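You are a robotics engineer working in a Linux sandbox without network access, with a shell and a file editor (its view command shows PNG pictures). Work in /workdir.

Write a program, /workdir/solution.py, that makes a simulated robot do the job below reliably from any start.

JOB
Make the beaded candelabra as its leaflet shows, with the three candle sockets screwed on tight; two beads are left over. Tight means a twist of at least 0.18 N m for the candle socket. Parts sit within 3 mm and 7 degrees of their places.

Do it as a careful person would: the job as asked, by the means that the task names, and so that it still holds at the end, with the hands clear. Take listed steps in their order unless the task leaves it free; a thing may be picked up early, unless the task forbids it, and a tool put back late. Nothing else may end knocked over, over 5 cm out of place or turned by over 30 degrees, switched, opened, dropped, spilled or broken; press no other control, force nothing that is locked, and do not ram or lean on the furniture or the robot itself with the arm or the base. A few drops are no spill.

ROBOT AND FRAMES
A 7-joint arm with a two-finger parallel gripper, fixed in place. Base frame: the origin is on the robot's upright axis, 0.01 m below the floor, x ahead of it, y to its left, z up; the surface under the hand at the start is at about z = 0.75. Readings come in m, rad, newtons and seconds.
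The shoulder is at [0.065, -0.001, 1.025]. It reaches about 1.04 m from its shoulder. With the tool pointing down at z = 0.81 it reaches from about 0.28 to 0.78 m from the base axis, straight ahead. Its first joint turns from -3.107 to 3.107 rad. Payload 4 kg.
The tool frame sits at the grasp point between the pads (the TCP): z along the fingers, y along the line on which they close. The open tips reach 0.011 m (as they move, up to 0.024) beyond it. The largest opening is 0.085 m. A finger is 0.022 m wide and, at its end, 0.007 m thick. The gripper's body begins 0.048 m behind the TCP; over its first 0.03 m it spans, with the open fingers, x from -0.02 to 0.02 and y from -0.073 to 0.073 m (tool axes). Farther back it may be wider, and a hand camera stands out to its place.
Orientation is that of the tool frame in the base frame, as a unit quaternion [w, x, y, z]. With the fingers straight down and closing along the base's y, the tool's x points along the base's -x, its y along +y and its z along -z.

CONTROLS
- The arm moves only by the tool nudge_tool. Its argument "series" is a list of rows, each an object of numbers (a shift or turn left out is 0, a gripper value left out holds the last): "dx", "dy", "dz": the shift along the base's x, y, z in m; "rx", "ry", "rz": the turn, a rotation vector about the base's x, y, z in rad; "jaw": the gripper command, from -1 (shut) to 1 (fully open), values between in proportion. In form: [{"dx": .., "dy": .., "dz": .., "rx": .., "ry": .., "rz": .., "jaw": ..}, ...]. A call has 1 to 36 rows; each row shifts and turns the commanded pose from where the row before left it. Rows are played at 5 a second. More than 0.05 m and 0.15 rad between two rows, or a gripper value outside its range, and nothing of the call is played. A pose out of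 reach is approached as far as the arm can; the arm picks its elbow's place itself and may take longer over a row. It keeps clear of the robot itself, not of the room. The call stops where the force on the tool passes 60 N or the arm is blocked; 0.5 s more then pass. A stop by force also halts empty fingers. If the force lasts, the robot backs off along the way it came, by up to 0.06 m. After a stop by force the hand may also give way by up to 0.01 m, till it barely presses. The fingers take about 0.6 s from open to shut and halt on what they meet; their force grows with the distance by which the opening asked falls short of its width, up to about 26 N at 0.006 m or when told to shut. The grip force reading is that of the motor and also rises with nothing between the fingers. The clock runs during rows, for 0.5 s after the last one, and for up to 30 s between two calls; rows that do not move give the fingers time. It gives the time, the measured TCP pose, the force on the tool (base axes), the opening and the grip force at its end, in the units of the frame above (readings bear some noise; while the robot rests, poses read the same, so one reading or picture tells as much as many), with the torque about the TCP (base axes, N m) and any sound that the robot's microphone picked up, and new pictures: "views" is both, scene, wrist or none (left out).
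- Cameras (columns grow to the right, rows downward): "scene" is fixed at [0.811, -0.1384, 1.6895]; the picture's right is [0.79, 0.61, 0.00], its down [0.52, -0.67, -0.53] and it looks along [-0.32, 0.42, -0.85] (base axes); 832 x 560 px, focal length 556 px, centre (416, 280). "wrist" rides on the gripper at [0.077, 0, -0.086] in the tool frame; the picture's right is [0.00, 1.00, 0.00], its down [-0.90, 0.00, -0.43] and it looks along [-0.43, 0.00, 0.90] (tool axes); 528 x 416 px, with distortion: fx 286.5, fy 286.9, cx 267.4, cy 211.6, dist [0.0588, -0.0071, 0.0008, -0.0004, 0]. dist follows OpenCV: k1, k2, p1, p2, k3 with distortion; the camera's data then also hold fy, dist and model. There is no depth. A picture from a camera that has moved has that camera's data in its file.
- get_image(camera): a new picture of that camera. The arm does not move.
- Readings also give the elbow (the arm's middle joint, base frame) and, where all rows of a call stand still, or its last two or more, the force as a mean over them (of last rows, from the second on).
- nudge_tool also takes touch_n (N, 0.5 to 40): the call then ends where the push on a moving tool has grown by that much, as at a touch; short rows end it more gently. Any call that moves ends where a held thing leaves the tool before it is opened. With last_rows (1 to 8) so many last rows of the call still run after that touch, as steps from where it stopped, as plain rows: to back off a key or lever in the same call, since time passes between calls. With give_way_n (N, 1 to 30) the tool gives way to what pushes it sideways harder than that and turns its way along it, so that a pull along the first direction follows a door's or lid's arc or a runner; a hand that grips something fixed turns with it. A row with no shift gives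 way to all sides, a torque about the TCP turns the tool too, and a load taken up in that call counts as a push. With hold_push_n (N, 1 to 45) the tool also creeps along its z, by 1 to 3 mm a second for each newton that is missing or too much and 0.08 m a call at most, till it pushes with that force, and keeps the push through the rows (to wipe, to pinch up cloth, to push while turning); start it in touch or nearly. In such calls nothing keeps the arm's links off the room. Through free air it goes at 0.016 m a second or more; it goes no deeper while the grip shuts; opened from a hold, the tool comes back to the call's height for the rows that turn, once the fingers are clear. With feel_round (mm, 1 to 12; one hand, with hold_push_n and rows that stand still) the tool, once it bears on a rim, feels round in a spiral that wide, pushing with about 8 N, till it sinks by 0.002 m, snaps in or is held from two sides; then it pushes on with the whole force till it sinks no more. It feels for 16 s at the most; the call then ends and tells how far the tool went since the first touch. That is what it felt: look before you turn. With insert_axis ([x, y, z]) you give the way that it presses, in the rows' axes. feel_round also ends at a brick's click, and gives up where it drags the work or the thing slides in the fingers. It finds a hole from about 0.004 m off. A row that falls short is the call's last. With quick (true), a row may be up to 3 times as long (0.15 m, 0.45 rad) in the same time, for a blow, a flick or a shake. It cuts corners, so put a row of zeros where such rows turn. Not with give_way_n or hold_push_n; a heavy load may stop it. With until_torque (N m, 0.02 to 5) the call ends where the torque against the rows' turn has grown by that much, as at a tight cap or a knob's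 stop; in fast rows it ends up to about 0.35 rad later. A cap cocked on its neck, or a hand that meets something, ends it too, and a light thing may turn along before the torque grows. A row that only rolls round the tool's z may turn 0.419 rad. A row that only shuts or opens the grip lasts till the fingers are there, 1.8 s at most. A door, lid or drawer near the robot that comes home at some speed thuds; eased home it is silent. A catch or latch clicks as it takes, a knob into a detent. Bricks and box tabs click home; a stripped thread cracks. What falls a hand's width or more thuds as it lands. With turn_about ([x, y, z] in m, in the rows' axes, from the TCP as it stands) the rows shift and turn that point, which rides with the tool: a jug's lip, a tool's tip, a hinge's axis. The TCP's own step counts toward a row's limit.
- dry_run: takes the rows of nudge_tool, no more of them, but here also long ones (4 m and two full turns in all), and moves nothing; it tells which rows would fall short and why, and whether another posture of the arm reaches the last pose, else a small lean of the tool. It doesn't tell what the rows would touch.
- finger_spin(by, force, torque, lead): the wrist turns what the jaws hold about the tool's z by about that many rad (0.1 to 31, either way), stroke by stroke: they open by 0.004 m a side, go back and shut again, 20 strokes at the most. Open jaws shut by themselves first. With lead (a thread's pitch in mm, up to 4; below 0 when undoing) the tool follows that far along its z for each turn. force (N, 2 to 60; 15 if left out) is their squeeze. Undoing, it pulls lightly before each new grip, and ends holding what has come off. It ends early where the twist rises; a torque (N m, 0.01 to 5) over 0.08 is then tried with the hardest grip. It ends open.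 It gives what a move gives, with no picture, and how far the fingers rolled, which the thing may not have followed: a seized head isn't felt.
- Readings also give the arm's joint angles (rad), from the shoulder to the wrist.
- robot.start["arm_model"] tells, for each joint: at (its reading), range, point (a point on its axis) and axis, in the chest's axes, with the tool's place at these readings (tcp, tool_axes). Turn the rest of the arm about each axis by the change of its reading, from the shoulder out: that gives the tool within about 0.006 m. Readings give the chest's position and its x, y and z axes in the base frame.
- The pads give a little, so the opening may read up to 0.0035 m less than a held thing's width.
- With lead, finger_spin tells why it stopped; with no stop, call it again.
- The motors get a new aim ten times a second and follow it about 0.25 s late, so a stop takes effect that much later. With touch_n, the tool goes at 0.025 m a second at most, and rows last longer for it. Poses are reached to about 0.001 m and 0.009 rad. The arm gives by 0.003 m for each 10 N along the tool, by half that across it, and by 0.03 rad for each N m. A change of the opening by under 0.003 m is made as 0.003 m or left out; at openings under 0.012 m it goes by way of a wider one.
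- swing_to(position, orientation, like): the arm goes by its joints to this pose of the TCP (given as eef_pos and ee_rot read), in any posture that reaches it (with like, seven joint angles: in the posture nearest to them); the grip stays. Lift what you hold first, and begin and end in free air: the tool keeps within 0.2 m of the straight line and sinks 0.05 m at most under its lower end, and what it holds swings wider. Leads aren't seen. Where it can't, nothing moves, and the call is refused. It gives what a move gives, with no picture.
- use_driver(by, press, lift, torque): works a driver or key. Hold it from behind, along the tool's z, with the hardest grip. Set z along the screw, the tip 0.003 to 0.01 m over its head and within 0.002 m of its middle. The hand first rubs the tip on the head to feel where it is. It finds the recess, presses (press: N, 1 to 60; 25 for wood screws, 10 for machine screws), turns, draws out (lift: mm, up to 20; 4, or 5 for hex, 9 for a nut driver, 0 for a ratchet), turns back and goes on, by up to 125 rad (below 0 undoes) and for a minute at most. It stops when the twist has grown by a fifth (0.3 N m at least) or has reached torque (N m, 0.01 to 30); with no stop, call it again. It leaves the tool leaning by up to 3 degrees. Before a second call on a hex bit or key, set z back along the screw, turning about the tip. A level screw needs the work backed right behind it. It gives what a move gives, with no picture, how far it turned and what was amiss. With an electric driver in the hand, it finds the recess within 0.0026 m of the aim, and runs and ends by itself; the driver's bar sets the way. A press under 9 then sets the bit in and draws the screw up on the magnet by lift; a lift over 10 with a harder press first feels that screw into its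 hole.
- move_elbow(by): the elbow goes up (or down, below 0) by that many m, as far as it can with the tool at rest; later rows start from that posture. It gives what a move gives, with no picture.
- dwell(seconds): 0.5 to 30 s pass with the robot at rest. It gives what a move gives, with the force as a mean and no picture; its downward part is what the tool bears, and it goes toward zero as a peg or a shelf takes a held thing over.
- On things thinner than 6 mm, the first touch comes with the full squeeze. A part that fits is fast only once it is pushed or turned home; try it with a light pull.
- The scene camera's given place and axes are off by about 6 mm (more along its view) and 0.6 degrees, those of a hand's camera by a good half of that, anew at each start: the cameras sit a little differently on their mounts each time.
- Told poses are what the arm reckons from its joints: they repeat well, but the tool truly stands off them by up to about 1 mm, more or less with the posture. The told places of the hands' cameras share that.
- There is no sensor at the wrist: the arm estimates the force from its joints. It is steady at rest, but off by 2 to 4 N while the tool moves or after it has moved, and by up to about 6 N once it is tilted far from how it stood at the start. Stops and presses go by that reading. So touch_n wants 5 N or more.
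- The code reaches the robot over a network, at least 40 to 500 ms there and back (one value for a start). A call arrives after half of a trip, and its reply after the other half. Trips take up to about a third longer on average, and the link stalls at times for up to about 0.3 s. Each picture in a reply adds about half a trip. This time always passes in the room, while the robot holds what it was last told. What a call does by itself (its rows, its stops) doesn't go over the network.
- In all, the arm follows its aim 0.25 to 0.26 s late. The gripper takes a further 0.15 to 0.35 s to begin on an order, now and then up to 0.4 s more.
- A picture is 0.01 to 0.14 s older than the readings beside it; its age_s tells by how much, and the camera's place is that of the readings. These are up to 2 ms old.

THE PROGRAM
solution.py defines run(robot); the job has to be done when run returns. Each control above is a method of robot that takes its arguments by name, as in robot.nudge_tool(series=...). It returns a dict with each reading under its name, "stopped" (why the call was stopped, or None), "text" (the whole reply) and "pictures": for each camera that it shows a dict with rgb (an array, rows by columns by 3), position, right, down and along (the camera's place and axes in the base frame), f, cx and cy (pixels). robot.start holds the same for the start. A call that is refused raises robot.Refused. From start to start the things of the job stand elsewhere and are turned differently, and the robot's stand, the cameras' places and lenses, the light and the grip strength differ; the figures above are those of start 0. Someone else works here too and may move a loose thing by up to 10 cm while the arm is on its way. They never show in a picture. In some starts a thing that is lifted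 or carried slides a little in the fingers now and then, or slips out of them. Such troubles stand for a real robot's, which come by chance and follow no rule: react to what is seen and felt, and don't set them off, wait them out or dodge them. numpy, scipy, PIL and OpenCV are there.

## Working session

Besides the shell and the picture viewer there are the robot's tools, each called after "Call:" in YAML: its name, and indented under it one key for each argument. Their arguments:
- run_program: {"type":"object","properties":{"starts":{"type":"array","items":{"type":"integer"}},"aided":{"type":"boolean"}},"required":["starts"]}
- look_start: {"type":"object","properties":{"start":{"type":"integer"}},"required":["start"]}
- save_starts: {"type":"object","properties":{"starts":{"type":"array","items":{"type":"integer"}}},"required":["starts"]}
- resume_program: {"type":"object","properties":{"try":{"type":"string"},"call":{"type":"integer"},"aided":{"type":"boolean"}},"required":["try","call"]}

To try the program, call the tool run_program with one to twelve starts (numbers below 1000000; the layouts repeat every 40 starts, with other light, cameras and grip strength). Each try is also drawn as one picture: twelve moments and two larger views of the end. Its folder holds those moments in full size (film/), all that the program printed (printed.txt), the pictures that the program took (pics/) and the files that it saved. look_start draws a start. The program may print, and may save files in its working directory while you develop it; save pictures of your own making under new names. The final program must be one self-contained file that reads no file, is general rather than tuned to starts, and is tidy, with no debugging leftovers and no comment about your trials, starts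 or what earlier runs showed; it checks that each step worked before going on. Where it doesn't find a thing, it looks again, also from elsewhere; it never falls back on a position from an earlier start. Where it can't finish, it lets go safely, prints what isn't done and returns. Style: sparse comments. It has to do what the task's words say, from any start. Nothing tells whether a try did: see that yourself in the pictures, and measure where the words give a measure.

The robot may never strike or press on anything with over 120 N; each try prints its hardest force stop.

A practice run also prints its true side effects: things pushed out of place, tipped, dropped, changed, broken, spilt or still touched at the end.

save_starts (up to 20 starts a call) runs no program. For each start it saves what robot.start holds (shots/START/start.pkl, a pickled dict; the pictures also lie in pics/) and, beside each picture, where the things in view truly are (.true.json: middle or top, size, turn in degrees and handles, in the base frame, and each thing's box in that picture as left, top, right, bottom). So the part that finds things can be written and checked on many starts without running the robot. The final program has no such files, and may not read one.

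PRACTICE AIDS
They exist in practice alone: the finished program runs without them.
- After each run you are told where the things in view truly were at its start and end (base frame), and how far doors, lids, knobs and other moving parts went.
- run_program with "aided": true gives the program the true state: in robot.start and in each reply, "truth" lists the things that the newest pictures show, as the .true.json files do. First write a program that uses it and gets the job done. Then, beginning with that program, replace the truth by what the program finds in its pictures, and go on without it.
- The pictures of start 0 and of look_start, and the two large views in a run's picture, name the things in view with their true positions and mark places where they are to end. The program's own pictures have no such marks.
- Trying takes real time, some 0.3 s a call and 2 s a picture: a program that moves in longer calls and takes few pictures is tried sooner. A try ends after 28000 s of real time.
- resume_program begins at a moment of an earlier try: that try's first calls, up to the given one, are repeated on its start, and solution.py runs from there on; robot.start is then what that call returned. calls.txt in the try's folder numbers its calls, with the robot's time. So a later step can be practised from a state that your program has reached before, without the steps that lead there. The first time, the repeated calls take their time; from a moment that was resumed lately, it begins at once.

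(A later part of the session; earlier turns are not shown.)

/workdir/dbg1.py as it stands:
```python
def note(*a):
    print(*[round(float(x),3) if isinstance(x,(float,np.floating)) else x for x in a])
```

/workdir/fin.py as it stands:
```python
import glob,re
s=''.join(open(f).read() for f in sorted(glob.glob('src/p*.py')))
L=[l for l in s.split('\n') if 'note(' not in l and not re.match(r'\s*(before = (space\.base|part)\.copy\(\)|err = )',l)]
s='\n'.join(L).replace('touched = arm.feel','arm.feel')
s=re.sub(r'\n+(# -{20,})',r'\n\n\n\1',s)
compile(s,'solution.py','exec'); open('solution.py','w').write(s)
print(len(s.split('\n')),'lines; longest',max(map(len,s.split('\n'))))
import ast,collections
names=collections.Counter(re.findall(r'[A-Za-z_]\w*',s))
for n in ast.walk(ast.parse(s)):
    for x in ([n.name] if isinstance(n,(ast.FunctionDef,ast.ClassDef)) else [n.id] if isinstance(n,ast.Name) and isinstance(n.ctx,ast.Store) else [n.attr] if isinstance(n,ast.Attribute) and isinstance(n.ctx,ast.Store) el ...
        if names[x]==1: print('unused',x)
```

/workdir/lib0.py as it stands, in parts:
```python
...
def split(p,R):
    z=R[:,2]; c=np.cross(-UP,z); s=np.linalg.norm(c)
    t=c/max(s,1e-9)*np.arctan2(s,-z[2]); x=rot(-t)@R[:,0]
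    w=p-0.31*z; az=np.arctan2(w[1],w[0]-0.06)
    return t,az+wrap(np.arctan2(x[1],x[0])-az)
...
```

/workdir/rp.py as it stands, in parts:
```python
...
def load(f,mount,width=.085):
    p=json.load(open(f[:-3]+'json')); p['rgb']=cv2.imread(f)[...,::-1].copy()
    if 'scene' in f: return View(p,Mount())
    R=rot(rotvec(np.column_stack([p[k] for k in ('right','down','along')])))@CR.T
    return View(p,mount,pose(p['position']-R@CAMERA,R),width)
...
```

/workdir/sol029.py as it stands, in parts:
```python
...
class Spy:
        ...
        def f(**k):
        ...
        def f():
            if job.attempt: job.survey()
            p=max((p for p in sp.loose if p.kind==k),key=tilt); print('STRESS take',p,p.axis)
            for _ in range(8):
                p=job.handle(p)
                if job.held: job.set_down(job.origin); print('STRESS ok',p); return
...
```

View /workdir/v/a.png

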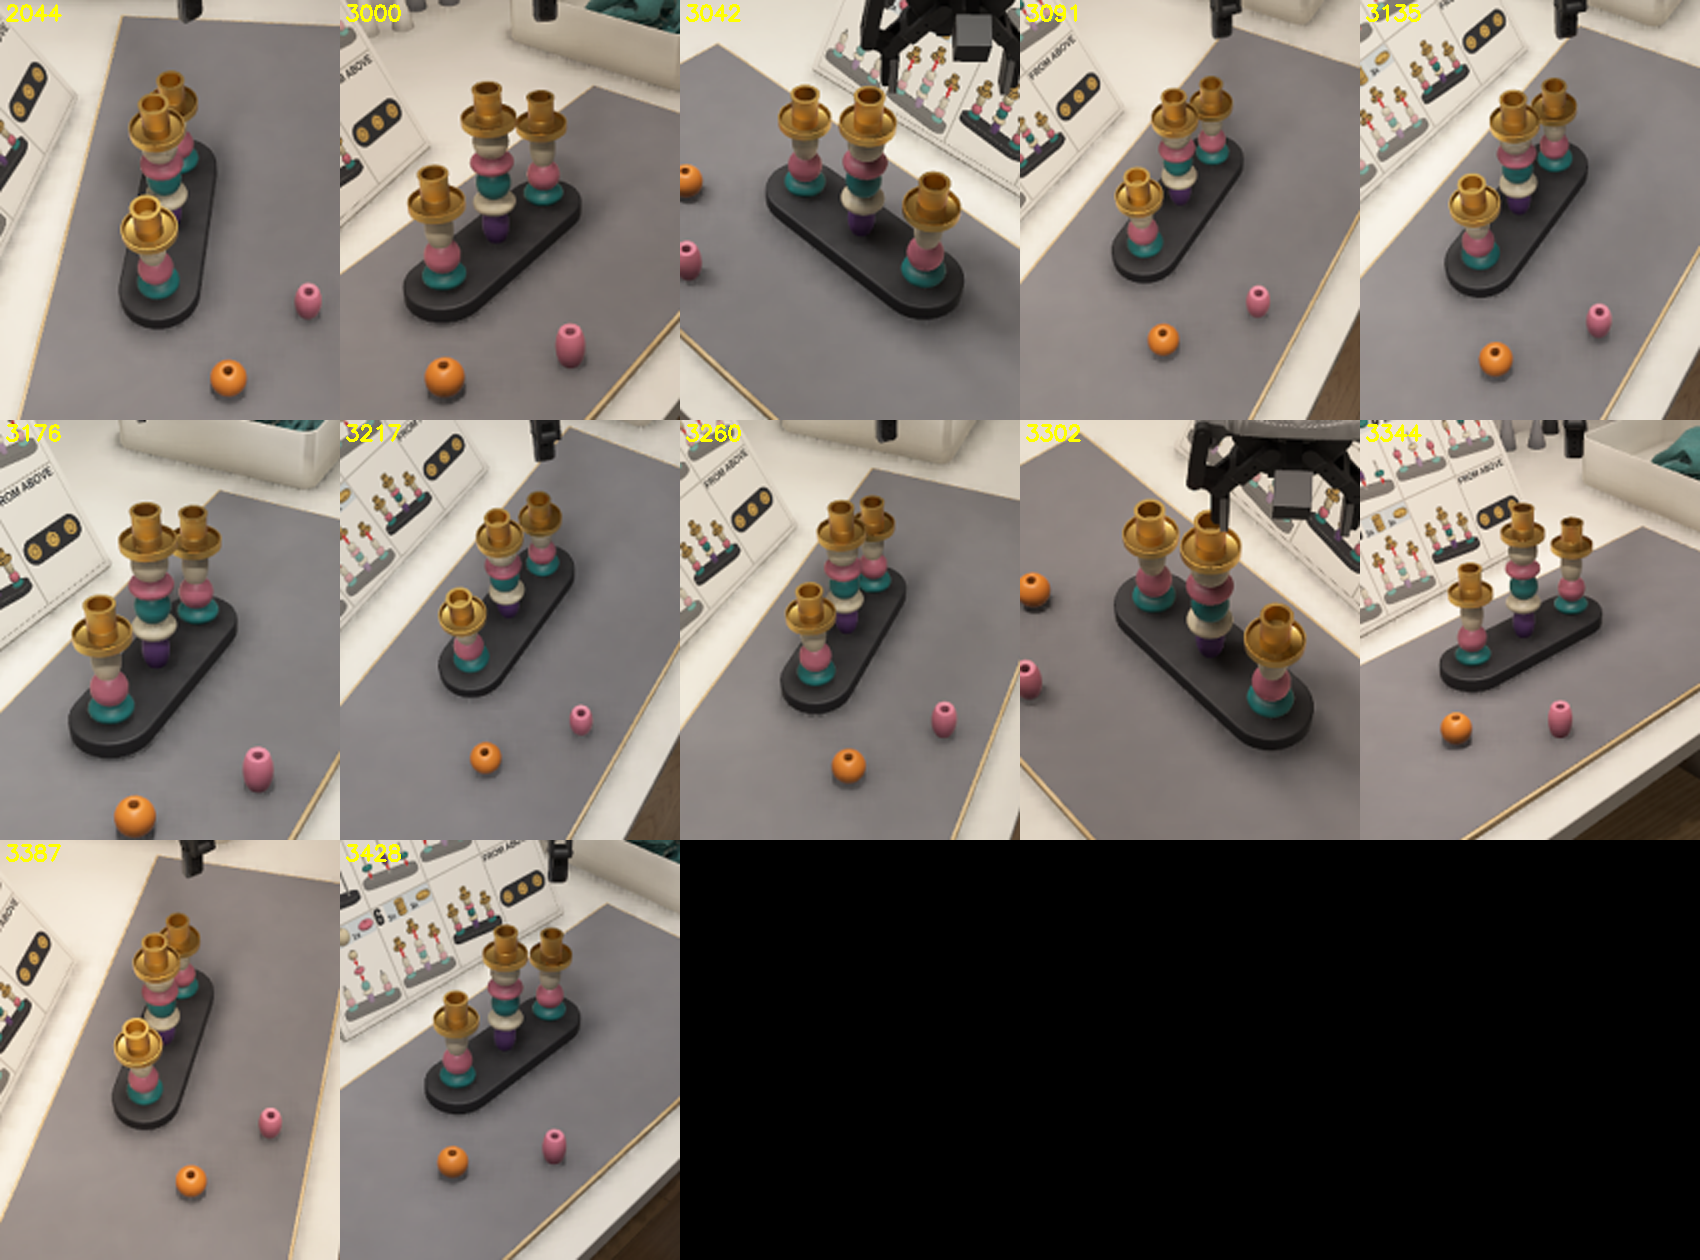

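```bash
cd /workdir && cat runs/032_start3260/printed.txt; awk '{$1="";$2="";print}' runs/032_start3260/calls.txt | sort | uniq -c | sort -rn | head -30; grep -n -v "nudge_tool$\|move_elbow$" runs/032_start3260/calls.txt | cut -c1-220 | head -60; ls runs/032_start3260/pics | tail -8; ls runs/032_start3260/film
```

```text
Trying again: stopped in row 5: the held thing left the tool; the commanded pose is now the measured one
Trying again: the fingers did not close on the gold drip pan
Trying again: stopped in row 7: the held thing left the tool; the commanded pose is now the measured one
The candelabra is built.
   1063   s nudge_tool
     55   s move_elbow
      8   s finger_spin
464:464 981.8 s finger_spin
465:465 1035.9 s finger_spin
594:594 1310.9 s finger_spin
595:595 1373.1 s finger_spin
843:843 1824.2 s finger_spin
844:844 1877.4 s finger_spin
933:933 1972.7 s finger_spin
1021:1021 2065.5 s finger_spin
887_wrist.json
887_wrist.png
890_wrist.json
890_wrist.png
894_wrist.json
894_wrist.png
896_wrist.json
896_wrist.png
00_0s.png
01_48s.png
02_117s.png
03_195s.png
04_309s.png
05_495s.png
06_684s.png
07_890s.png
08_1150s.png
09_1454s.png
10_1824s.png
11_2174s.png
```

```bash
cd /workdir && cat mk.py exp4.py sm.sh && python mk.py 033 exp4.py && tail -20 solution.py
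```

```text
import sys,pickle,glob
keys=[tuple(pickle.load(open(f'shots/{s}/start.pkl','rb'))['eef_pos']) for s in sys.argv[3:]]
src=''.join(open(f).read() for f in sorted(glob.glob('src/p*.py'))+['dbg0.py','dbg1.py',sys.argv[2]])+f'\nSPECIAL={keys}\n'
for f in ('solution.py',f'sol{sys.argv[1]}.py'): open(f,'w').write(src)
import solution
main=run
def upset(job,part,slope):
    sp=job.space; views=[] if standing(part) else job.inspect(part)
    fr=rot(arc(UP,part.axis)); lines=[fr@heading(yaw_of(part.axis)+np.pi/2+y) for y in np.arange(12)*np.pi/6]
    for g in sp.grips(part,[(p*p,a,p,2*part.shape.radius) for a in lines if abs(a[2])<.1 for p in (-.96,-.8,-.64,.64,.8,.96)]):
        rest=next(sp.rests(part,g,slope,sp.free_spots(part)),None)
        if rest and job.pick(part,g._replace(rest=rest),views): print('STRESS upset',part); return job.set_down(rest)
    print('STRESS could not upset',part)
def stress(robot):
    job=Job(robot); job.locate_mat(); job.survey(); sp=job.space; job.slips=1
    near=lambda k:min((p for p in sp.loose if p.kind==k),key=lambda p:abs(norm(p.pos[:2])-.55))
    for k,s in ((SPARE[1],1.57),(SPARE[0],1.57),(('gold',PAN),2.1),(('gold',SOCKET),3.14),(('teal',SAUCER),1.57)): upset(job,near(k),s)
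    job.survey()
    def take(k):
        def f():
            if job.attempt: job.survey()
            p=max((p for p in sp.loose if p.kind==k),key=tilt); print('STRESS take',p,p.axis)
            for _ in range(8):
                p=job.handle(p)
                if job.held: job.set_down(job.origin); print('STRESS ok',p); return
        job.persist(f)
    for k in (('gold',PAN),('gold',SOCKET),('teal',SAUCER)): take(k)
    job.persist(job.restore_spares); print('STRESS restored'); job.survey(); job.stand_clear()
def run(r):
    robot=Spy(r)
    try: (stress if tuple(r.start['eef_pos']) in SPECIAL else main)(robot)
    except Exception as e:
        import traceback; print(traceback.format_exc())
    finally: robot.save()
for d in runs/$1*; do echo "== $d steps $(grep -c ===== $d/printed.txt)"; grep -nE "Trying again|Stopped:|is built|Error|real time|REFUSED|heard" $d/printed.txt | sed 's/ p=\[.*w=/ w=/' | cut -c1-${2:-150} | head -${3:-14}; done
    for k,s in ((SPARE[1],1.57),(SPARE[0],1.57),(('gold',PAN),2.1),(('gold',SOCKET),3.14),(('teal',SAUCER),1.57)): upset(job,near(k),s)
    job.survey()
    def take(k):
        def f():
            if job.attempt: job.survey()
            p=max((p for p in sp.loose if p.kind==k),key=tilt); print('STRESS take',p,p.axis)
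            for _ in range(8):
                p=job.handle(p)
                if job.held: job.set_down(job.origin); print('STRESS ok',p); return
        job.persist(f)
    for k in (('gold',PAN),('gold',SOCKET),('teal',SAUCER)): take(k)
    job.persist(job.restore_spares); print('STRESS restored'); job.survey(); job.stand_clear()
def run(r):
    robot=Spy(r)
    try: (stress if tuple(r.start['eef_pos']) in SPECIAL else main)(robot)
    except Exception as e:
        import traceback; print(traceback.format_exc())
    finally: robot.save()

SPECIAL=[]
```

Call:
run_program:
  starts: [3260,3176]
  aided: false

```text
start 3260: the program ran to its end; ended at 2337 s after 1283 calls; force stops 0; side effects: none; picture: runs/033_start3260/film.png
truly, at the start (base frame, m): teal saucer bead middle [0.491, 0.192, 0.761], turned -149.0 degrees; pink ball bead middle [0.595, 0.033, 0.768], turned -85.0 degrees; cream barrel bead middle [0.352, 0.143, 0.771], turned -82.0 degrees; drip pan middle [0.617, -0.331, 0.758], turned -74.0 degrees; purple barrel bead middle [0.396, 0.201, 0.771], turned -30.0 degrees; cream saucer bead middle [0.355, 0.089, 0.761], turned -85.0 degrees; teal ball bead middle [0.586, 0.107, 0.768], turned -85.0 degrees; pink saucer bead middle [0.495, 0.107, 0.761], turned -177.0 degrees; cream ball bead middle [0.533, 0.025, 0.768], turned -139.0 degrees; drip pan middle [0.547, -0.5, 0.758], turned -152.0 degrees; teal saucer bead middle [0.432, 0.094, 0.761], turned -85.0 degrees; pink ball bead middle [0.58, 0.184, 0.768], turned -85.0 degrees; cream barrel bead middle [0.39, 0.012, 0.771], turned -176.0 degrees; drip pan middle [0.429, -0.334, 0.758], turned -10.0 degrees; candle socket middle [0.708, -0.392, 0.756],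 turned -18.0 degrees; candle socket middle [0.366, -0.235, 0.766], turned 103.0 degrees
truly, at the end (base frame, m): teal saucer bead middle [0.545, -0.239, 0.783], turned -154.0 degrees; pink ball bead middle [0.533, -0.07, 0.807], turned 169.0 degrees; cream barrel bead middle [0.545, -0.239, 0.842], turned 179.0 degrees; drip pan middle [0.545, -0.239, 0.867], turned -151.0 degrees; purple barrel bead middle [0.539, -0.155, 0.793], turned -143.0 degrees; cream saucer bead middle [0.539, -0.154, 0.821], turned 169.0 degrees; teal ball bead middle [0.539, -0.154, 0.845], turned 172.0 degrees; pink saucer bead middle [0.539, -0.154, 0.87], turned -177.0 degrees; cream ball bead middle [0.539, -0.154, 0.894], turned 117.0 degrees; drip pan middle [0.539, -0.154, 0.916], turned 152.0 degrees; teal saucer bead middle [0.534, -0.069, 0.783], turned -95.0 degrees; pink ball bead middle [0.545, -0.239, 0.807], turned -86.0 degrees; cream barrel bead middle [0.533, -0.069, 0.842], turned 100.0 degrees; drip pan middle [0.534, -0.07, 0.867], turned 43.0 degrees; candle socket middle [0.539, -0.154, 0.934], turned 144.0 degrees; candle socket middle [0.533, -0.07, 0.885], turned -91.0 degrees

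start 3176: the program ran to its end; ended at 3095 s after 1661 calls; force stops 0; side effects: none; picture: runs/033_start3176/film.png
truly, at the start (base frame, m): teal saucer bead middle [0.164, 0.639, 0.757], turned -42.0 degrees; pink ball bead middle [0.33, 0.597, 0.765], turned -42.0 degrees; cream barrel bead middle [0.092, 0.519, 0.768], turned -129.0 degrees; drip pan middle [0.576, 0.319, 0.755], turned -76.0 degrees; purple barrel bead middle [0.114, 0.582, 0.768], turned -42.0 degrees; cream saucer bead middle [0.129, 0.467, 0.757], turned -41.0 degrees; teal ball bead middle [0.273, 0.645, 0.765], turned -42.0 degrees; pink saucer bead middle [0.221, 0.591, 0.757], turned -42.0 degrees; cream ball bead middle [0.278, 0.538, 0.765], turned -42.0 degrees; drip pan middle [0.537, 0.063, 0.755], turned 102.0 degrees; teal saucer bead middle [0.169, 0.53, 0.757], turned -42.0 degrees; pink ball bead middle [0.174, 0.741, 0.755], turned 78.0 degrees; cream barrel bead middle [0.174, 0.425, 0.768], turned -42.0 degrees; drip pan middle [0.312, 0.291, 0.755], turned 90.0 degrees; candle socket middle [0.538, 0.221, 0.762], turned 78.0 degrees; candle socket middle [0.393, 0.263, 0.762], turned 101.0 degrees
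truly, at the end (base frame, m): teal saucer bead middle [0.481, 0.364, 0.779], turned -176.0 degrees; pink ball bead middle [0.356, 0.48, 0.804], turned -77.0 degrees; cream barrel bead middle [0.481, 0.364, 0.838], turned -155.0 degrees; drip pan middle [0.419, 0.421, 0.912], turned -112.0 degrees; purple barrel bead middle [0.419, 0.422, 0.79], turned 30.0 degrees; cream saucer bead middle [0.419, 0.422, 0.817], turned -78.0 degrees; teal ball bead middle [0.419, 0.422, 0.841], turned -82.0 degrees; pink saucer bead middle [0.419, 0.421, 0.866], turned 28.0 degrees; cream ball bead middle [0.419, 0.421, 0.89], turned 33.0 degrees; drip pan middle [0.481, 0.364, 0.863], turned 173.0 degrees; teal saucer bead middle [0.357, 0.479, 0.779], turned 28.0 degrees; pink ball bead middle [0.481, 0.364, 0.804], turned -111.0 degrees; cream barrel bead middle [0.357, 0.479, 0.838], turned 16.0 degrees; drip pan middle [0.357, 0.479, 0.863], turned 68.0 degrees; candle socket middle [0.481, 0.364, 0.881], turned -26.0 degrees; candle socket middle [0.356, 0.479, 0.881], turned 62.0 degrees
```

```bash
cd /workdir && python fin.py && cmp solution.py final_b.py && echo same; sh sm.sh 033 200; for s in 3260 3176; do grep -nE "twists|finge " runs/033_start$s/printed.txt | cut -c1-260; done
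```

```text
1577 lines; longest 120
unused run
unused __str__
same
== runs/033_start3176 steps 17
104:Trying again: the fingers did not close on the teal saucer
1116:Trying again: the gold socket has slid in the fingers
1861:The candelabra is built.
1864:real time 6315
== runs/033_start3260 steps 17
279:Trying again: stopped in row 10: the held thing left the tool; the commanded pose is now the measured one
404:Trying again: stopped in row 9: the held thing left the tool; the commanded pose is now the measured one
1486:The candelabra is built.
1489:real time 3911
670:  #521 finge 0 {'by': 20, 'lead': 1.25, 'torque': 0.15} t=1104.2 p=[0.5322, -0.0707, 0.9008] F=[-0.5, 0.0, 0.9] w=0.0408  {'fingers rolled': 15.708, 'strokes': 6} real=180.9
671:  #522 finge 0 {'by': 20, 'lead': 1.25, 'torque': 0.15} t=1157.8 p=[0.5314, -0.0709, 0.8989] F=[-0.7, -0.5, 0.0] w=0.0403 the twist at the wrist rose to the torque asked for {'fingers rolled': 8.762, 'strokes': 5} real=135.1
759:twists [0.384]
760:  #610 finge 0 {'by': 20, 'lead': 1.25, 'torque': 0.15} t=1252.6 p=[0.5323, -0.0701, 0.899] F=[-0.1, 0.7, 1.0] w=0.04 the twist at the wrist rose to the torque asked for {'fingers rolled': 0.0, 'strokes': 2} real=29.1
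847:twists [0.384 0.342]
848:  #697 finge 0 {'by': 20, 'lead': 1.25, 'torque': 0.15} t=1344.2 p=[0.5323, -0.0702, 0.8992] F=[0.5, -0.5, 1.3] w=0.0395 the twist at the wrist rose to the torque asked for {'fingers rolled': 0.0, 'strokes': 2} real=32.5
936:twists [0.384 0.342 0.302]
1051:  #876 finge 0 {'by': 20, 'lead': 1.25, 'torque': 0.15} t=1663.4 p=[0.546, -0.2399, 0.902] F=[0.5, -0.9, 0.9] w=0.0408  {'fingers rolled': 15.708, 'strokes': 6} real=158.9
1052:  #877 finge 0 {'by': 20, 'lead': 1.25, 'torque': 0.15} t=1716.9 p=[0.5461, -0.2403, 0.9008] F=[0.6, -0.5, 1.7] w=0.0403 the twist at the wrist rose to the torque asked for {'fingers rolled': 8.744, 'strokes': 5} real=124.4
1141:twists [0.356]
1142:  #966 finge 0 {'by': 20, 'lead': 1.25, 'torque': 0.15} t=1811.7 p=[0.5461, -0.2402, 0.9004] F=[-0.7, -0.8, 1.0] w=0.0416 the twist at the wrist rose to the torque asked for {'fingers rolled': 0.017, 'strokes': 2} real=33.2
1230:twists [0.356 0.344]
1231:  #1054 finge 0 {'by': 20, 'lead': 1.25, 'torque': 0.15} t=1904.6 p=[0.5459, -0.2404, 0.9015] F=[-1.3, 0.5, 0.6] w=0.0416 the twist at the wrist rose to the torque asked for {'fingers rolled': 0.017, 'strokes': 2} real=32.4
1289:twists [0.356 0.344 0.403]
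1404:  #1203 finge 0 {'by': 20, 'lead': 1.25, 'torque': 0.15} t=2198.1 p=[0.5393, -0.1548, 0.9506] F=[-0.2, 0.4, 0.4] w=0.0408  {'fingers rolled': 15.708, 'strokes': 6} real=177.5
1405:  #1204 finge 0 {'by': 20, 'lead': 1.25, 'torque': 0.15} t=2251.6 p=[0.5396, -0.1551, 0.9485] F=[0.8, -0.3, 1.6] w=0.0403 the twist at the wrist rose to the torque asked for {'fingers rolled': 8.762, 'strokes': 5} real=124.8
1468:twists [0.42]
557:  #424 finge 0 {'by': 20, 'lead': 1.25, 'torque': 0.15} t=1032.1 p=[0.3547, 0.4781, 0.8983] F=[0.5, 0.5, -0.1] w=0.0407  {'fingers rolled': 16.406, 'strokes': 6} real=196.8
558:  #425 finge 0 {'by': 20, 'lead': 1.25, 'torque': 0.15} t=1085.3 p=[0.3548, 0.4781, 0.8966] F=[-0.8, 0.3, 1.0] w=0.0407 the twist at the wrist rose to the torque asked for {'fingers rolled': 8.762, 'strokes': 5} real=135.6
647:twists [0.379]
648:  #514 finge 0 {'by': 20, 'lead': 1.25, 'torque': 0.15} t=1199.5 p=[0.3549, 0.4779, 0.8974] F=[-0.1, 0.7, -0.3] w=0.0407 the twist at the wrist rose to the torque asked for {'fingers rolled': 0.017, 'strokes': 2} real=31.1
736:twists [0.379 0.254]
737:  #602 finge 0 {'by': 20, 'lead': 1.25, 'torque': 0.15} t=1310.8 p=[0.3549, 0.4782, 0.8971] F=[-0.9, -0.6, -0.3] w=0.0407 the twist at the wrist rose to the torque asked for {'fingers rolled': 0.0, 'strokes': 2} real=31.8
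825:twists [0.379 0.254 0.177]
826:  #690 finge 0 {'by': 20, 'lead': 1.25, 'torque': 0.15} t=1422.5 p=[0.3556, 0.478, 0.8976] F=[0.3, -0.4, -0.1] w=0.0407 the twist at the wrist rose to the torque asked for {'fingers rolled': 0.035, 'strokes': 2} real=26.8
914:twists [0.379 0.254 0.177 0.311]
915:  #778 finge 0 {'by': 20, 'lead': 1.25, 'torque': 0.15} t=1534.4 p=[0.3553, 0.4786, 0.8971] F=[0.9, -0.1, 0.1] w=0.04 the twist at the wrist rose to the torque asked for {'fingers rolled': 0.035, 'strokes': 2} real=30.8
1003:twists [0.379 0.254 0.177 0.311 0.298]
1194:  #1024 finge 0 {'by': 20, 'lead': 1.25, 'torque': 0.15} t=2036.0 p=[0.4813, 0.3649, 0.8996] F=[-1.2, 0.2, -0.6] w=0.0407  {'fingers rolled': 15.184, 'strokes': 6} real=168.7
1195:  #1025 finge 0 {'by': 20, 'lead': 1.25, 'torque': 0.15} t=2098.6 p=[0.4818, 0.3646, 0.8981] F=[0.6, -0.8, -0.8] w=0.0407 the twist at the wrist rose to the torque asked for {'fingers rolled': 9.634, 'strokes': 6} real=148.4
1285:twists [0.293]
1286:  #1115 finge 0 {'by': 20, 'lead': 1.25, 'torque': 0.15} t=2213.7 p=[0.4819, 0.3643, 0.8976] F=[-0.8, -0.8, 0.5] w=0.0416 the twist at the wrist rose to the torque asked for {'fingers rolled': 0.297, 'strokes': 2} real=36.1
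1374:twists [0.293 0.252]
1375:  #1203 finge 0 {'by': 20, 'lead': 1.25, 'torque': 0.15} t=2326.1 p=[0.482, 0.3644, 0.8978] F=[-0.1, 0.2, -0.4] w=0.0416 the twist at the wrist rose to the torque asked for {'fingers rolled': 0.0, 'strokes': 2} real=32.1
1463:twists [0.293 0.252 0.285]
1574:  #1378 finge 0 {'by': 20, 'lead': 1.25, 'torque': 0.15} t=2683.1 p=[0.4184, 0.4214, 0.9477] F=[0.3, -0.8, 0.7] w=0.0407  {'fingers rolled': 16.581, 'strokes': 6} real=248.9
1575:  #1379 finge 0 {'by': 20, 'lead': 1.25, 'torque': 0.15} t=2736.6 p=[0.4191, 0.4216, 0.9469] F=[0.7, -0.1, 0.0] w=0.04 the twist at the wrist rose to the torque asked for {'fingers rolled': 8.308, 'strokes': 5} real=160.3
1664:twists [0.335]
1665:  #1468 finge 0 {'by': 20, 'lead': 1.25, 'torque': 0.15} t=2850.6 p=[0.4191, 0.4217, 0.9468] F=[-0.6, -1.4, 2.2] w=0.0407 the twist at the wrist rose to the torque asked for {'fingers rolled': 0.017, 'strokes': 2} real=34.7
1753:twists [0.335 0.328]
1754:  #1556 finge 0 {'by': 20, 'lead': 1.25, 'torque': 0.15} t=2961.8 p=[0.4189, 0.422, 0.9467] F=[1.1, -0.2, 0.4] w=0.0407 the twist at the wrist rose to the torque asked for {'fingers rolled': 0.035, 'strokes': 2} real=28.7
1842:twists [0.335 0.328 0.238]
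```

```bash
cd /workdir && python - <<'EOF'
import numpy as np
def rd(d):
    L=[l.split() for l in open(d+'/calls.txt')]
    return np.array([float(l[1]) for l in L]),[l[3] for l in L]
a,na=rd('runs/032_start3260'); b,nb=rd('runs/033_start3260')
k=next(i for i in range(len(na)) if na[i]!=nb[i]); print('first name diff',k+1)
da,db=np.diff(a,prepend=0),np.diff(b,prepend=0)
print('first time diffs',[(i+1,round(da[i],1),round(db[i],1)) for i in range(k) if abs(da[i]-db[i])>1][:20])
for s,e in ((455,530),(588,660),(836,1126)):
    print(' '.join(f"{'|'+str(i+1)+na[i][0]+':' if na[i]!='nudge_tool' or i==s else ''}{da[i]:.1f}" for i in range(s,e)))
    print()
EOF
```

```text
first name diff 42
first time diffs [(35, np.float64(13.5), np.float64(11.1))]
|456n:1.3 2.5 1.3 0.9 5.3 0.8 1.5 2.2 |464f:62.9 |465f:54.1 3.2 3.1 1.9 0.9 0.8 0.9 0.9 0.9 0.9 0.8 0.9 0.9 0.9 0.9 0.9 0.8 0.9 0.9 0.9 0.9 0.9 0.8 0.9 0.9 0.9 1.3 0.9 0.8 0.9 0.9 0.9 0.9 0.9 0.8 0.9 0.9 1.1 0.9 1.2 1.3 1.8 0.9 1.2 0.9 1.2 0.9 3.2 2.9 0.9 1.3 0.9 1.2 |518m:1.3 0.9 3.7 3.2 |522m:1.3 1.5 0.9 1.3 3.2 3.1 0.8 1.3 2.5

|589n:0.9 4.8 0.9 1.3 2.2 |594f:62.7 |595f:62.2 3.3 0.9 0.9 0.9 0.8 0.9 0.9 0.9 0.9 0.9 0.8 0.9 0.9 0.9 0.9 0.9 0.8 0.9 0.9 0.9 0.9 0.9 0.8 1.3 0.9 0.9 0.9 0.8 0.9 0.9 0.9 0.9 0.9 0.8 0.9 0.9 0.9 0.9 0.9 0.8 0.9 0.9 0.9 0.9 0.9 0.8 0.9 0.9 0.9 0.9 0.9 0.8 0.9 0.9 0.9 0.9 0.8 0.9 0.9 0.9 0.9 0.9 0.8 1.0 0.9

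|837n:1.3 1.1 1.8 1.2 1.1 2.7 |843f:62.4 |844f:53.2 3.2 3.1 1.5 0.9 0.9 0.9 0.9 0.8 0.9 0.9 0.9 0.9 0.8 0.9 0.9 0.9 1.0 0.9 0.9 0.8 0.9 0.9 0.9 0.9 0.9 1.2 0.9 0.9 0.9 0.9 0.9 0.8 0.9 0.9 0.9 0.9 0.8 0.9 0.9 0.9 0.9 0.9 0.8 0.9 0.9 1.0 0.8 0.9 0.9 0.9 0.9 0.8 0.9 0.9 0.9 0.9 0.9 0.9 0.8 0.9 0.9 0.9 0.9 0.9 0.8 0.9 0.9 0.9 0.8 0.9 0.9 0.9 0.9 0.9 0.8 0.9 0.9 0.9 0.9 0.9 0.9 0.8 0.9 0.9 0.9 0.9 1.2 0.9 |933f:11.5 3.1 1.9 0.8 0.9 0.9 0.9 0.9 0.9 0.8 0.9 0.9 0.9 0.9 0.8 0.9 0.9 0.9 0.9 0.9 0.8 0.9 0.9 0.9 0.9 1.8 0.9 0.8 0.9 0.9 0.9 0.9 0.8 0.9 0.9 0.9 0.9 0.9 0.8 0.9 0.9 0.9 0.9 0.9 0.8 0.9 0.9 0.9 0.9 0.8 0.9 0.9 0.9 0.9 0.9 0.8 0.9 0.9 0.9 0.9 0.9 0.8 0.9 0.9 0.9 0.9 0.8 0.9 0.9 0.9 0.9 0.9 0.8 0.9 0.9 0.9 0.9 0.9 0.8 0.9 0.9 0.9 0.9 0.9 0.8 0.9 1.3 0.9 |1021f:11.5 3.1 1.8 0.9 0.9 0.9 0.9 0.9 0.9 0.8 0.9 0.9 0.9 0.9 0.9 0.8 0.9 0.9 0.9 0.9 0.8 0.9 0.9 0.9 0.9 1.3 0.8 0.9 0.9 0.9 0.9 0.8 0.9 0.9 0.9 0.9 0.9 0.8 0.9 0.9 0.9 0.9 0.9 0.9 0.8 0.9 0.9 0.9 0.9 0.8 0.9 0.9 0.9 0.9 0.9 0.8 0.9 0.9 0.9 0.9 0.9 0.8 0.9 0.9 0.9 0.9 0.8 0.9 0.9 0.9 0.9 0.9 0.8 0.9 0.9 0.9 0.9 0.9 0.8 0.9 0.9 0.9 0.9 0.8 0.9 0.9 1.3 0.9 1.5 1.6 3.2 1.5 0.9 1.4 0.8 1.3 0.9 3.2 2.9 0.9 2.0 1.7 1.2 0.9 1.0 1.1
```

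```bash
cd /workdir && cat > solution.py <<'EOF'
def run(robot):
    print(robot.start["stopped"])
    print(robot.start["text"][:900])
EOF
cp solution.py probe.py
```

```text
(no output)
```

Call:
resume_program:
  try: "032_start3260"
  call: 501

```text
start 3260: the program ran to its end; ended at 1074 s after 0 calls; force stops 1, the hardest at 60 N; side effects: candle cup is still touched; picture: runs/034_start3260/film.png
truly, at the start (base frame, m): teal saucer bead middle [0.491, 0.192, 0.761], turned -149.0 degrees; pink ball bead middle [0.595, 0.033, 0.768], turned -85.0 degrees; cream barrel bead middle [0.352, 0.143, 0.771], turned -82.0 degrees; drip pan middle [0.617, -0.331, 0.758], turned -74.0 degrees; purple barrel bead middle [0.396, 0.201, 0.771], turned -30.0 degrees; cream saucer bead middle [0.355, 0.089, 0.761], turned -85.0 degrees; teal ball bead middle [0.586, 0.107, 0.768], turned -85.0 degrees; pink saucer bead middle [0.495, 0.107, 0.761], turned -177.0 degrees; cream ball bead middle [0.533, 0.025, 0.768], turned -139.0 degrees; drip pan middle [0.547, -0.5, 0.758], turned -152.0 degrees; teal saucer bead middle [0.432, 0.094, 0.761], turned -85.0 degrees; pink ball bead middle [0.58, 0.184, 0.768], turned -85.0 degrees; cream barrel bead middle [0.39, 0.012, 0.771], turned -176.0 degrees; drip pan middle [0.429, -0.334, 0.758], turned -10.0 degrees; candle socket middle [0.708, -0.392, 0.756], turned -18.0 degrees; candle socket middle [0.366, -0.235, 0.766], turned 103.0 degrees
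truly, at the end (base frame, m): teal saucer bead middle [0.546, -0.24, 0.783], turned 105.0 degrees; pink ball bead middle [0.531, -0.07, 0.807], turned 179.0 degrees; cream barrel bead middle [0.531, -0.071, 0.842], turned -78.0 degrees; drip pan middle [0.617, -0.331, 0.758], turned -74.0 degrees; purple barrel bead middle [0.539, -0.155, 0.793], turned -139.0 degrees; cream saucer bead middle [0.54, -0.155, 0.821], turned -43.0 degrees; teal ball bead middle [0.539, -0.154, 0.845], turned -74.0 degrees; pink saucer bead middle [0.539, -0.155, 0.87], turned -177.0 degrees; cream ball bead middle [0.539, -0.155, 0.894], turned 123.0 degrees; drip pan middle [0.547, -0.5, 0.758], turned -152.0 degrees; teal saucer bead middle [0.531, -0.071, 0.783], turned 170.0 degrees; pink ball bead middle [0.547, -0.24, 0.807], turned 157.0 degrees; cream barrel bead middle [0.547, -0.24, 0.842], turned 106.0 degrees; drip pan middle [0.532, -0.07, 0.867], turned 15.0 degrees; candle socket middle [0.531, -0.07, 0.885], turned -79.0 degrees; candle socket middle [0.46, -0.459, 0.766], turned -136.0 degrees
None
t: 1073.6
eef_pos: [0.5316, -0.0712, 0.9007]
ee_rot: [0.0, 0.989, 0.15, 0.0]
force: [0.5, -0.1, 0.4]
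ft_torque: [-0.15, 0.01, 0.58]
grip_width: 0.0273
gripper_force: 24.2
joint angles: [-0.154, 0.539, -0.002, 1.625, 0.002, 0.977, 0.45]
elbow: [0.2729, -0.0381, 1.3861]
joints allow a turn about the tool's z of: [4.363, -3.491]
chest position: [0.0, -0.0, 1.0247]
chest axes: [[1.0, 0.0, 0.0], [0.0, 1.0, 0.0], [0.0, 0.0, 1.0]]
stops so far: 1, the hardest at 60 N
```

```bash
cd /workdir && cp final_b.py solution.py
```

```text
(no output)
```

```bash
cd /workdir && python - <<'EOF'
import numpy as np,glob,json
d='runs/032_start3260'
L=[l.split() for l in open(d+'/calls.txt')]
a=np.array([float(l[1]) for l in L]); na=[l[3] for l in L]; da=np.diff(a,prepend=0)
pics={int(f.split('/')[-1].split('_')[0]):json.load(open(f)) for f in glob.glob(d+'/pics/*_wrist.json')}
print(list(pics[min(pics)].keys()))
line=''
for i in range(0,465):
    line+=f" {'m' if na[i][0]=='m' else ''}{da[i]:.1f}"
    if i+1 in pics:
        print(f"{i+1}:",line,np.round(pics[i+1]['position'],2).tolist()); line=''
print(line)
EOF
```

```text
['position', 'right', 'down', 'along', 'f', 'cx', 'cy', 'fy', 'dist', 'model', 'age_s']
1:  0.8 [0.21, -0.33, 1.19]
7:  1.0 2.7 2.9 1.1 0.8 2.7 [0.47, 0.08, 1.16]
11:  1.5 0.9 2.0 0.9 [0.49, -0.16, 1.16]
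13:  2.6 1.5 [0.52, -0.39, 1.16]
17:  0.8 1.8 0.9 3.1 [0.53, -0.5, 1.12]
19:  m1.3 0.9 [0.48, -0.56, 1.13]
23:  3.8 2.1 0.9 2.7 [0.28, -0.45, 1.09]
28:  1.2 0.9 2.2 0.9 3.2 [0.62, -0.25, 1.14]
31:  0.9 2.8 0.9 [0.42, -0.05, 1.13]
34:  3.3 2.4 1.6 [0.6, 0.08, 1.07]
37:  13.5 0.9 1.2 [0.46, 0.33, 1.07]
39:  0.9 1.2 [0.29, 0.19, 1.11]
43:  0.9 3.3 2.9 m1.9 [0.53, -0.26, 1.1]
46:  0.9 1.2 0.9 [0.6, -0.18, 1.08]
48:  1.3 0.9 [0.59, -0.1, 1.08]
50:  10.3 1.9 [0.58, -0.01, 1.08]
56:  0.9 2.0 3.2 2.9 m1.7 0.9 [0.48, -0.13, 1.08]
58:  1.2 2.5 [0.49, -0.21, 1.08]
61:  1.8 0.8 5.7 [0.5, -0.3, 1.08]
65:  3.9 0.8 1.3 2.2 [0.39, 0.12, 0.93]
71:  3.5 1.3 2.1 0.9 3.1 1.6 [0.4, 0.28, 0.93]
76:  m1.3 0.9 3.3 2.9 m1.2 [0.4, 0.28, 0.87]
80:  1.3 0.9 1.2 2.5 [0.6, -0.2, 1.06]
87:  2.0 0.8 5.1 0.9 1.4 2.3 3.3 [0.6, -0.21, 1.09]
92:  1.3 2.1 0.8 3.1 1.2 [0.39, 0.03, 0.92]
98:  0.9 3.3 2.9 m1.6 1.2 0.9 [0.48, 0.16, 0.92]
103:  1.2 2.5 2.0 0.9 6.1 [0.48, 0.16, 0.86]
105:  3.6 0.9 [0.59, -0.12, 1.01]
113:  1.2 2.3 3.1 1.1 2.1 0.8 3.3 1.7 [0.59, -0.12, 1.05]
116:  0.8 3.3 2.9 [0.48, 0.12, 0.92]
122:  1.3 0.8 1.3 2.4 1.8 0.9 [0.51, 0.27, 0.92]
126:  1.9 0.9 1.4 1.5 [0.51, 0.27, 0.86]
130:  2.6 1.1 1.6 0.9 [0.6, -0.29, 1.0]
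137:  2.7 2.4 1.6 2.9 m1.2 1.6 2.5 [0.6, -0.29, 1.04]
141:  m1.8 1.7 m2.1 0.8 [0.33, 0.02, 0.92]
145:  1.7 0.9 2.9 0.9 [0.38, 0.16, 0.92]
150:  3.7 2.0 0.9 2.8 1.2 [0.38, 0.16, 0.86]
159:  0.9 2.5 0.8 3.3 0.9 2.9 0.9 2.4 2.5 [0.48, 0.08, 1.17]
162:  1.6 2.1 0.9 [0.5, -0.16, 1.17]
165:  1.2 0.9 2.0 [0.52, -0.4, 1.17]
171:  1.6 3.3 2.9 m2.0 0.9 1.3 [0.53, -0.51, 1.13]
173:  0.8 1.3 [0.48, -0.57, 1.13]
175:  0.9 17.1 [0.28, -0.45, 1.09]
179:  3.5 2.6 m1.3 0.9 [0.62, -0.26, 1.14]
182:  1.4 3.1 2.9 [0.43, -0.05, 1.13]
184:  0.9 1.4 [0.6, 0.07, 1.07]
186:  2.2 2.0 [0.47, 0.33, 1.07]
189:  0.9 5.9 1.9 [0.3, 0.19, 1.11]
192:  0.9 1.2 2.3 [0.53, -0.26, 1.1]
194:  3.1 1.2 [0.6, -0.18, 1.08]
196:  2.3 0.9 [0.59, -0.1, 1.08]
198:  3.2 m1.5 [0.58, -0.01, 1.08]
203:  1.7 m1.2 0.9 1.4 3.2 [0.48, -0.13, 1.08]
205:  2.9 m1.2 [0.49, -0.21, 1.08]
207:  0.9 1.2 [0.5, -0.3, 1.08]
213:  2.3 1.8 0.9 4.8 0.9 1.2 [0.32, 0.14, 0.92]
217:  2.3 3.3 1.3 2.2 [0.44, 0.04, 0.92]
222:  0.9 3.1 1.1 0.9 3.3 [0.44, 0.04, 0.86]
225:  2.8 m1.5 1.1 [0.6, -0.2, 1.05]
232:  0.9 1.2 2.5 2.0 0.8 6.5 3.3 [0.6, -0.2, 1.09]
237:  0.8 1.2 2.3 3.3 1.3 [0.55, -0.02, 0.93]
242:  2.1 0.9 4.2 2.7 m1.2 [0.64, 0.09, 0.92]
247:  0.9 3.2 2.9 m1.2 1.3 [0.64, 0.09, 0.87]
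249:  0.9 1.2 [0.59, -0.12, 1.0]
255:  2.3 1.8 0.9 6.6 0.9 1.2 [0.59, -0.12, 1.04]
259:  2.3 3.3 1.2 2.1 [0.57, 0.11, 0.93]
264:  0.9 4.6 2.9 0.8 1.5 [0.6, 0.26, 0.92]
268:  3.2 2.9 0.8 1.3 [0.6, 0.26, 0.87]
272:  2.3 1.7 0.9 5.5 [0.6, -0.29, 1.0]
278:  1.3 m1.3 0.9 1.2 2.3 2.5 [0.6, -0.29, 1.04]
282:  1.1 1.9 0.8 3.6 [0.53, 0.16, 0.93]
288:  1.8 m1.4 0.9 3.3 2.8 1.3 [0.64, 0.06, 0.92]
292:  0.9 1.3 2.3 1.7 [0.64, 0.06, 0.87]
294:  0.9 6.1 [0.6, -0.2, 1.05]
301:  2.1 0.9 1.2 2.3 2.5 1.2 1.9 [0.6, -0.21, 1.09]
304:  0.9 4.2 m1.3 [0.29, 0.18, 0.93]
308:  2.8 m1.5 0.9 3.3 [0.42, 0.11, 0.93]
312:  2.8 m1.3 1.3 0.9 [0.42, 0.1, 0.87]
317:  1.2 2.3 1.7 0.9 3.7 [0.59, -0.12, 1.01]
323:  4.7 0.9 1.2 2.3 3.1 1.2 [0.59, -0.12, 1.04]
327:  2.1 0.9 3.0 m1.4 [0.33, -0.03, 0.93]
331:  1.5 0.8 1.5 3.4 [0.45, 0.06, 0.93]
336:  2.9 m1.3 0.9 1.2 2.3 [0.45, 0.06, 0.87]
339:  1.8 0.9 5.8 [0.6, -0.29, 1.01]
345:  0.9 1.2 2.3 2.3 1.2 1.9 [0.6, -0.29, 1.04]
351:  0.9 3.3 0.8 3.7 1.9 0.9 [0.44, 0.16, 0.92]
356:  3.6 1.3 0.9 1.3 2.3 [0.55, 0.06, 0.92]
360:  1.1 1.3 1.4 3.0 [0.55, 0.06, 0.86]
363:  1.8 1.3 0.9 [0.6, -0.2, 1.05]
370:  2.7 2.3 1.6 2.1 m1.2 0.9 2.4 [0.6, -0.2, 1.09]
374:  m1.7 1.5 m1.9 0.9 [0.49, -0.04, 0.93]
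379:  1.6 0.9 3.0 m1.3 0.9 [0.57, 0.09, 0.92]
383:  3.7 2.0 0.9 2.7 [0.57, 0.09, 0.87]
386:  1.2 0.9 2.2 [0.6, -0.2, 1.05]
392:  0.9 3.3 0.8 2.9 0.8 3.2 [0.6, -0.2, 1.09]
394:  1.9 1.6 [0.51, -0.42, 0.9]
397:  2.1 0.9 1.3 [0.39, -0.23, 0.9]
400:  0.8 1.3 0.8 [0.5, -0.32, 0.92]
410:  3.4 2.9 m1.9 0.9 1.2 0.9 1.2 0.9 11.9 3.1 [0.48, 0.08, 1.17]
413:  m1.3 2.1 m1.2 [0.5, -0.16, 1.17]
416:  0.9 1.3 3.3 [0.52, -0.4, 1.17]
421:  2.9 0.9 1.3 2.4 1.9 [0.53, -0.51, 1.13]
423:  0.9 5.8 [0.47, -0.57, 1.13]
426:  0.9 1.2 2.3 [0.28, -0.45, 1.09]
429:  1.2 1.2 1.5 [0.62, -0.26, 1.14]
433:  0.9 3.7 2.8 0.9 [0.43, -0.05, 1.13]
435:  4.3 m1.7 [0.6, 0.07, 1.07]
437:  1.9 0.9 [0.47, 0.33, 1.07]
439:  1.8 1.7 [0.3, 0.19, 1.11]
442:  0.9 1.3 2.5 [0.53, -0.26, 1.1]
444:  1.9 3.5 [0.6, -0.18, 1.08]
446:  2.4 m1.6 [0.59, -0.1, 1.09]
448:  2.5 1.3 [0.58, -0.01, 1.09]
452:  1.4 2.6 0.9 3.2 [0.48, -0.13, 1.09]
454:  2.9 m1.6 [0.49, -0.21, 1.09]
456:  0.9 1.3 [0.5, -0.3, 1.09]
463:  2.5 1.3 0.9 5.3 0.8 1.5 2.2 [0.39, -0.19, 0.92]
 62.9 54.1
```

```bash
cd /workdir && cp probe.py solution.py && sed -n 350,361p runs/032_start3260/calls.txt
```

```text
350 704.1 s nudge_tool
351 705.0 s nudge_tool
352 708.6 s nudge_tool
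353 709.9 s nudge_tool
354 710.8 s nudge_tool
355 712.1 s nudge_tool
356 714.4 s nudge_tool
357 715.5 s nudge_tool
358 716.8 s nudge_tool
359 718.2 s nudge_tool
360 721.2 s nudge_tool
361 723.0 s nudge_tool
```

Call:
resume_program:
  try: "032_start3260"
  call: 357

```text
start 3260: the program ran to its end; ended at 716 s after 0 calls; force stops 1, the hardest at 60 N; side effects: none; picture: runs/035_start3260/film.png
truly, at the start (base frame, m): teal saucer bead middle [0.491, 0.192, 0.761], turned -149.0 degrees; pink ball bead middle [0.595, 0.033, 0.768], turned -85.0 degrees; cream barrel bead middle [0.352, 0.143, 0.771], turned -82.0 degrees; drip pan middle [0.617, -0.331, 0.758], turned -74.0 degrees; purple barrel bead middle [0.396, 0.201, 0.771], turned -30.0 degrees; cream saucer bead middle [0.355, 0.089, 0.761], turned -85.0 degrees; teal ball bead middle [0.586, 0.107, 0.768], turned -85.0 degrees; pink saucer bead middle [0.495, 0.107, 0.761], turned -177.0 degrees; cream ball bead middle [0.533, 0.025, 0.768], turned -139.0 degrees; drip pan middle [0.547, -0.5, 0.758], turned -152.0 degrees; teal saucer bead middle [0.432, 0.094, 0.761], turned -85.0 degrees; pink ball bead middle [0.58, 0.184, 0.768], turned -85.0 degrees; cream barrel bead middle [0.39, 0.012, 0.771], turned -176.0 degrees; drip pan middle [0.429, -0.334, 0.758], turned -10.0 degrees; candle socket middle [0.708, -0.392, 0.756], turned -18.0 degrees; candle socket middle [0.366, -0.235, 0.766], turned 103.0 degrees
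truly, at the end (base frame, m): teal saucer bead middle [0.547, -0.24, 0.783], turned 105.0 degrees; pink ball bead middle [0.531, -0.07, 0.807], turned 180.0 degrees; cream barrel bead middle [0.531, -0.071, 0.842], turned -77.0 degrees; drip pan middle [0.617, -0.331, 0.758], turned -74.0 degrees; purple barrel bead middle [0.539, -0.155, 0.793], turned -139.0 degrees; cream saucer bead middle [0.54, -0.155, 0.821], turned -43.0 degrees; teal ball bead middle [0.539, -0.154, 0.845], turned -74.0 degrees; pink saucer bead middle [0.539, -0.155, 0.87], turned -178.0 degrees; cream ball bead middle [0.54, -0.155, 0.894], turned 123.0 degrees; drip pan middle [0.547, -0.5, 0.758], turned -152.0 degrees; teal saucer bead middle [0.532, -0.07, 0.783], turned 170.0 degrees; pink ball bead middle [0.547, -0.24, 0.807], turned 157.0 degrees; cream barrel bead middle [0.547, -0.24, 0.842], turned 106.0 degrees; drip pan middle [0.425, -0.262, 0.76], turned -16.0 degrees; candle socket middle [0.708, -0.392, 0.756], turned -18.0 degrees; candle socket middle [0.37, -0.234, 0.766], turned 17.0 degrees
stopped in row 1: the force on the tool passed its limit at 60 N (the readings are from after the stop); the commanded pose is now the measured one
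t: 715.5
eef_pos: [0.429, -0.334, 0.7773]
ee_rot: [-0.007, 0.995, 0.096, 0.0]
force: [0.4, -0.2, 1.7]
mean force: [-1.04, 0.42, 8.61]
ft_torque: [-0.08, 0.1, 0.21]
grip_width: 0.0585
gripper_force: 0.7
joint angles: [-0.759, 0.778, -0.023, 1.651, 0.009, 0.723, 0.929]
elbow: [0.2709, -0.207, 1.3241]
joints allow a turn about the tool's z of: [4.887, -2.967]
chest position: [0.0, -0.0, 1.0247]
chest axes: [[1.0, 0.0, 0.0], [0.0, 1.0, 0.0], [0.0, 0.0, 1.0]]
stops so far: 1, the hardest at 60 N
stopped in row 1: the force on the tool passed its limit at 60 N (the readings are from after the stop); the commanded pose is now the measured one
```

```bash
cd /workdir && cp final_b.py solution.py
```

```text
(no output)
```

```bash
cd /workdir && ls runs/035_start3260/film runs/035_start3260/pics 2>/dev/null | head -20; sed -n 92,106p runs/033_start3176/printed.txt | cut -c1-220; python - <<'EOF'
import cv2,numpy as np,glob
d='runs/032_start3260/pics/'
T=[cv2.imread(d+f'{n:03d}_wrist.png') for n in (394,397,400,426)]
e=cv2.imread(sorted(glob.glob('runs/035_start3260/film/*'))[-1]); print(e.shape)
T.append(cv2.resize(e,(528,416))); T.append(cv2.imread(d+'456_wrist.png'))
cv2.imwrite('v/a.png',np.vstack([np.hstack(T[:3]),np.hstack(T[3:])]))
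EOF
```

```text
runs/035_start3260/film:
00_0s.png
01_25s.png
02_56s.png
03_91s.png
04_128s.png
05_164s.png
06_217s.png
07_274s.png
08_355s.png
09_443s.png
10_583s.png
11_716s.png
  #71 nudge 16  t=166.6 p=[0.1692, 0.529, 0.8316] F=[0.1, 0.3, -0.6] w=0.0396   real=2.5
  #72 nudge 1 {'views': 'wrist'} t=167.7 p=[0.1694, 0.5288, 0.8326] F=[-0.9, 0.8, -0.5] w=0.0396   real=1.2
  #73 nudge 12  t=171.3 p=[0.1698, 0.5289, 0.8335] F=[0.3, -0.1, 0.1] w=0.0396   real=1.9
  #74 nudge 11  t=174.4 p=[0.1689, 0.5287, 0.8343] F=[0.1, -0.7, 0.3] w=0.0396   real=1.6
  #75 move_ 0 {'by': 0.2} t=175.8 p=[0.1694, 0.5285, 0.8345] F=[0.4, -0.6, -0.2] w=0.0396  {'out of reach, approached as far as the arm can': 'row 1'} real=0.7
  #76 nudge 1  t=177.3 p=[0.1694, 0.5284, 0.8344] F=[0.5, -0.6, -0.3] w=0.0605   real=0.9
  #77 nudge 1 {'views': 'wrist'} t=178.4 p=[0.1694, 0.5284, 0.8344] F=[0.4, -0.8, -0.1] w=0.0605   real=0.9
confirm teal saucer [-0.273  0.249  0.69 ] [-0.  0.  1.] [0.93, 0.94]
  #78 nudge 2  t=179.9 p=[0.1691, 0.5292, 0.8146] F=[0.2, -0.1, 1.6] w=0.0605   real=2.0
  #79 nudge 9 {'touch_n': 8} t=182.6 p=[0.1691, 0.5298, 0.7731] F=[-0.5, -0.6, 1.2] w=0.0605   real=1.5
  #80 nudge 1  t=184.3 p=[0.1691, 0.5299, 0.7731] F=[-0.5, -0.6, 1.1] w=0.0   real=1.1
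  #81 nudge 1  t=186.0 p=[0.1691, 0.5299, 0.7731] F=[-0.4, -0.5, 1.1] w=0.0605   real=1.1
Trying again: the fingers did not close on the teal saucer
  #82 nudge 4  t=187.7 p=[0.1692, 0.5297, 0.8336] F=[-0.5, -0.4, -0.3] w=0.0605   real=1.1
  #83 nudge 6  t=190.9 p=[0.2097, 0.5469, 1.0514] F=[0.4, 2.1, 0.0] w=0.0605   real=1.9
(400, 640, 3)
```

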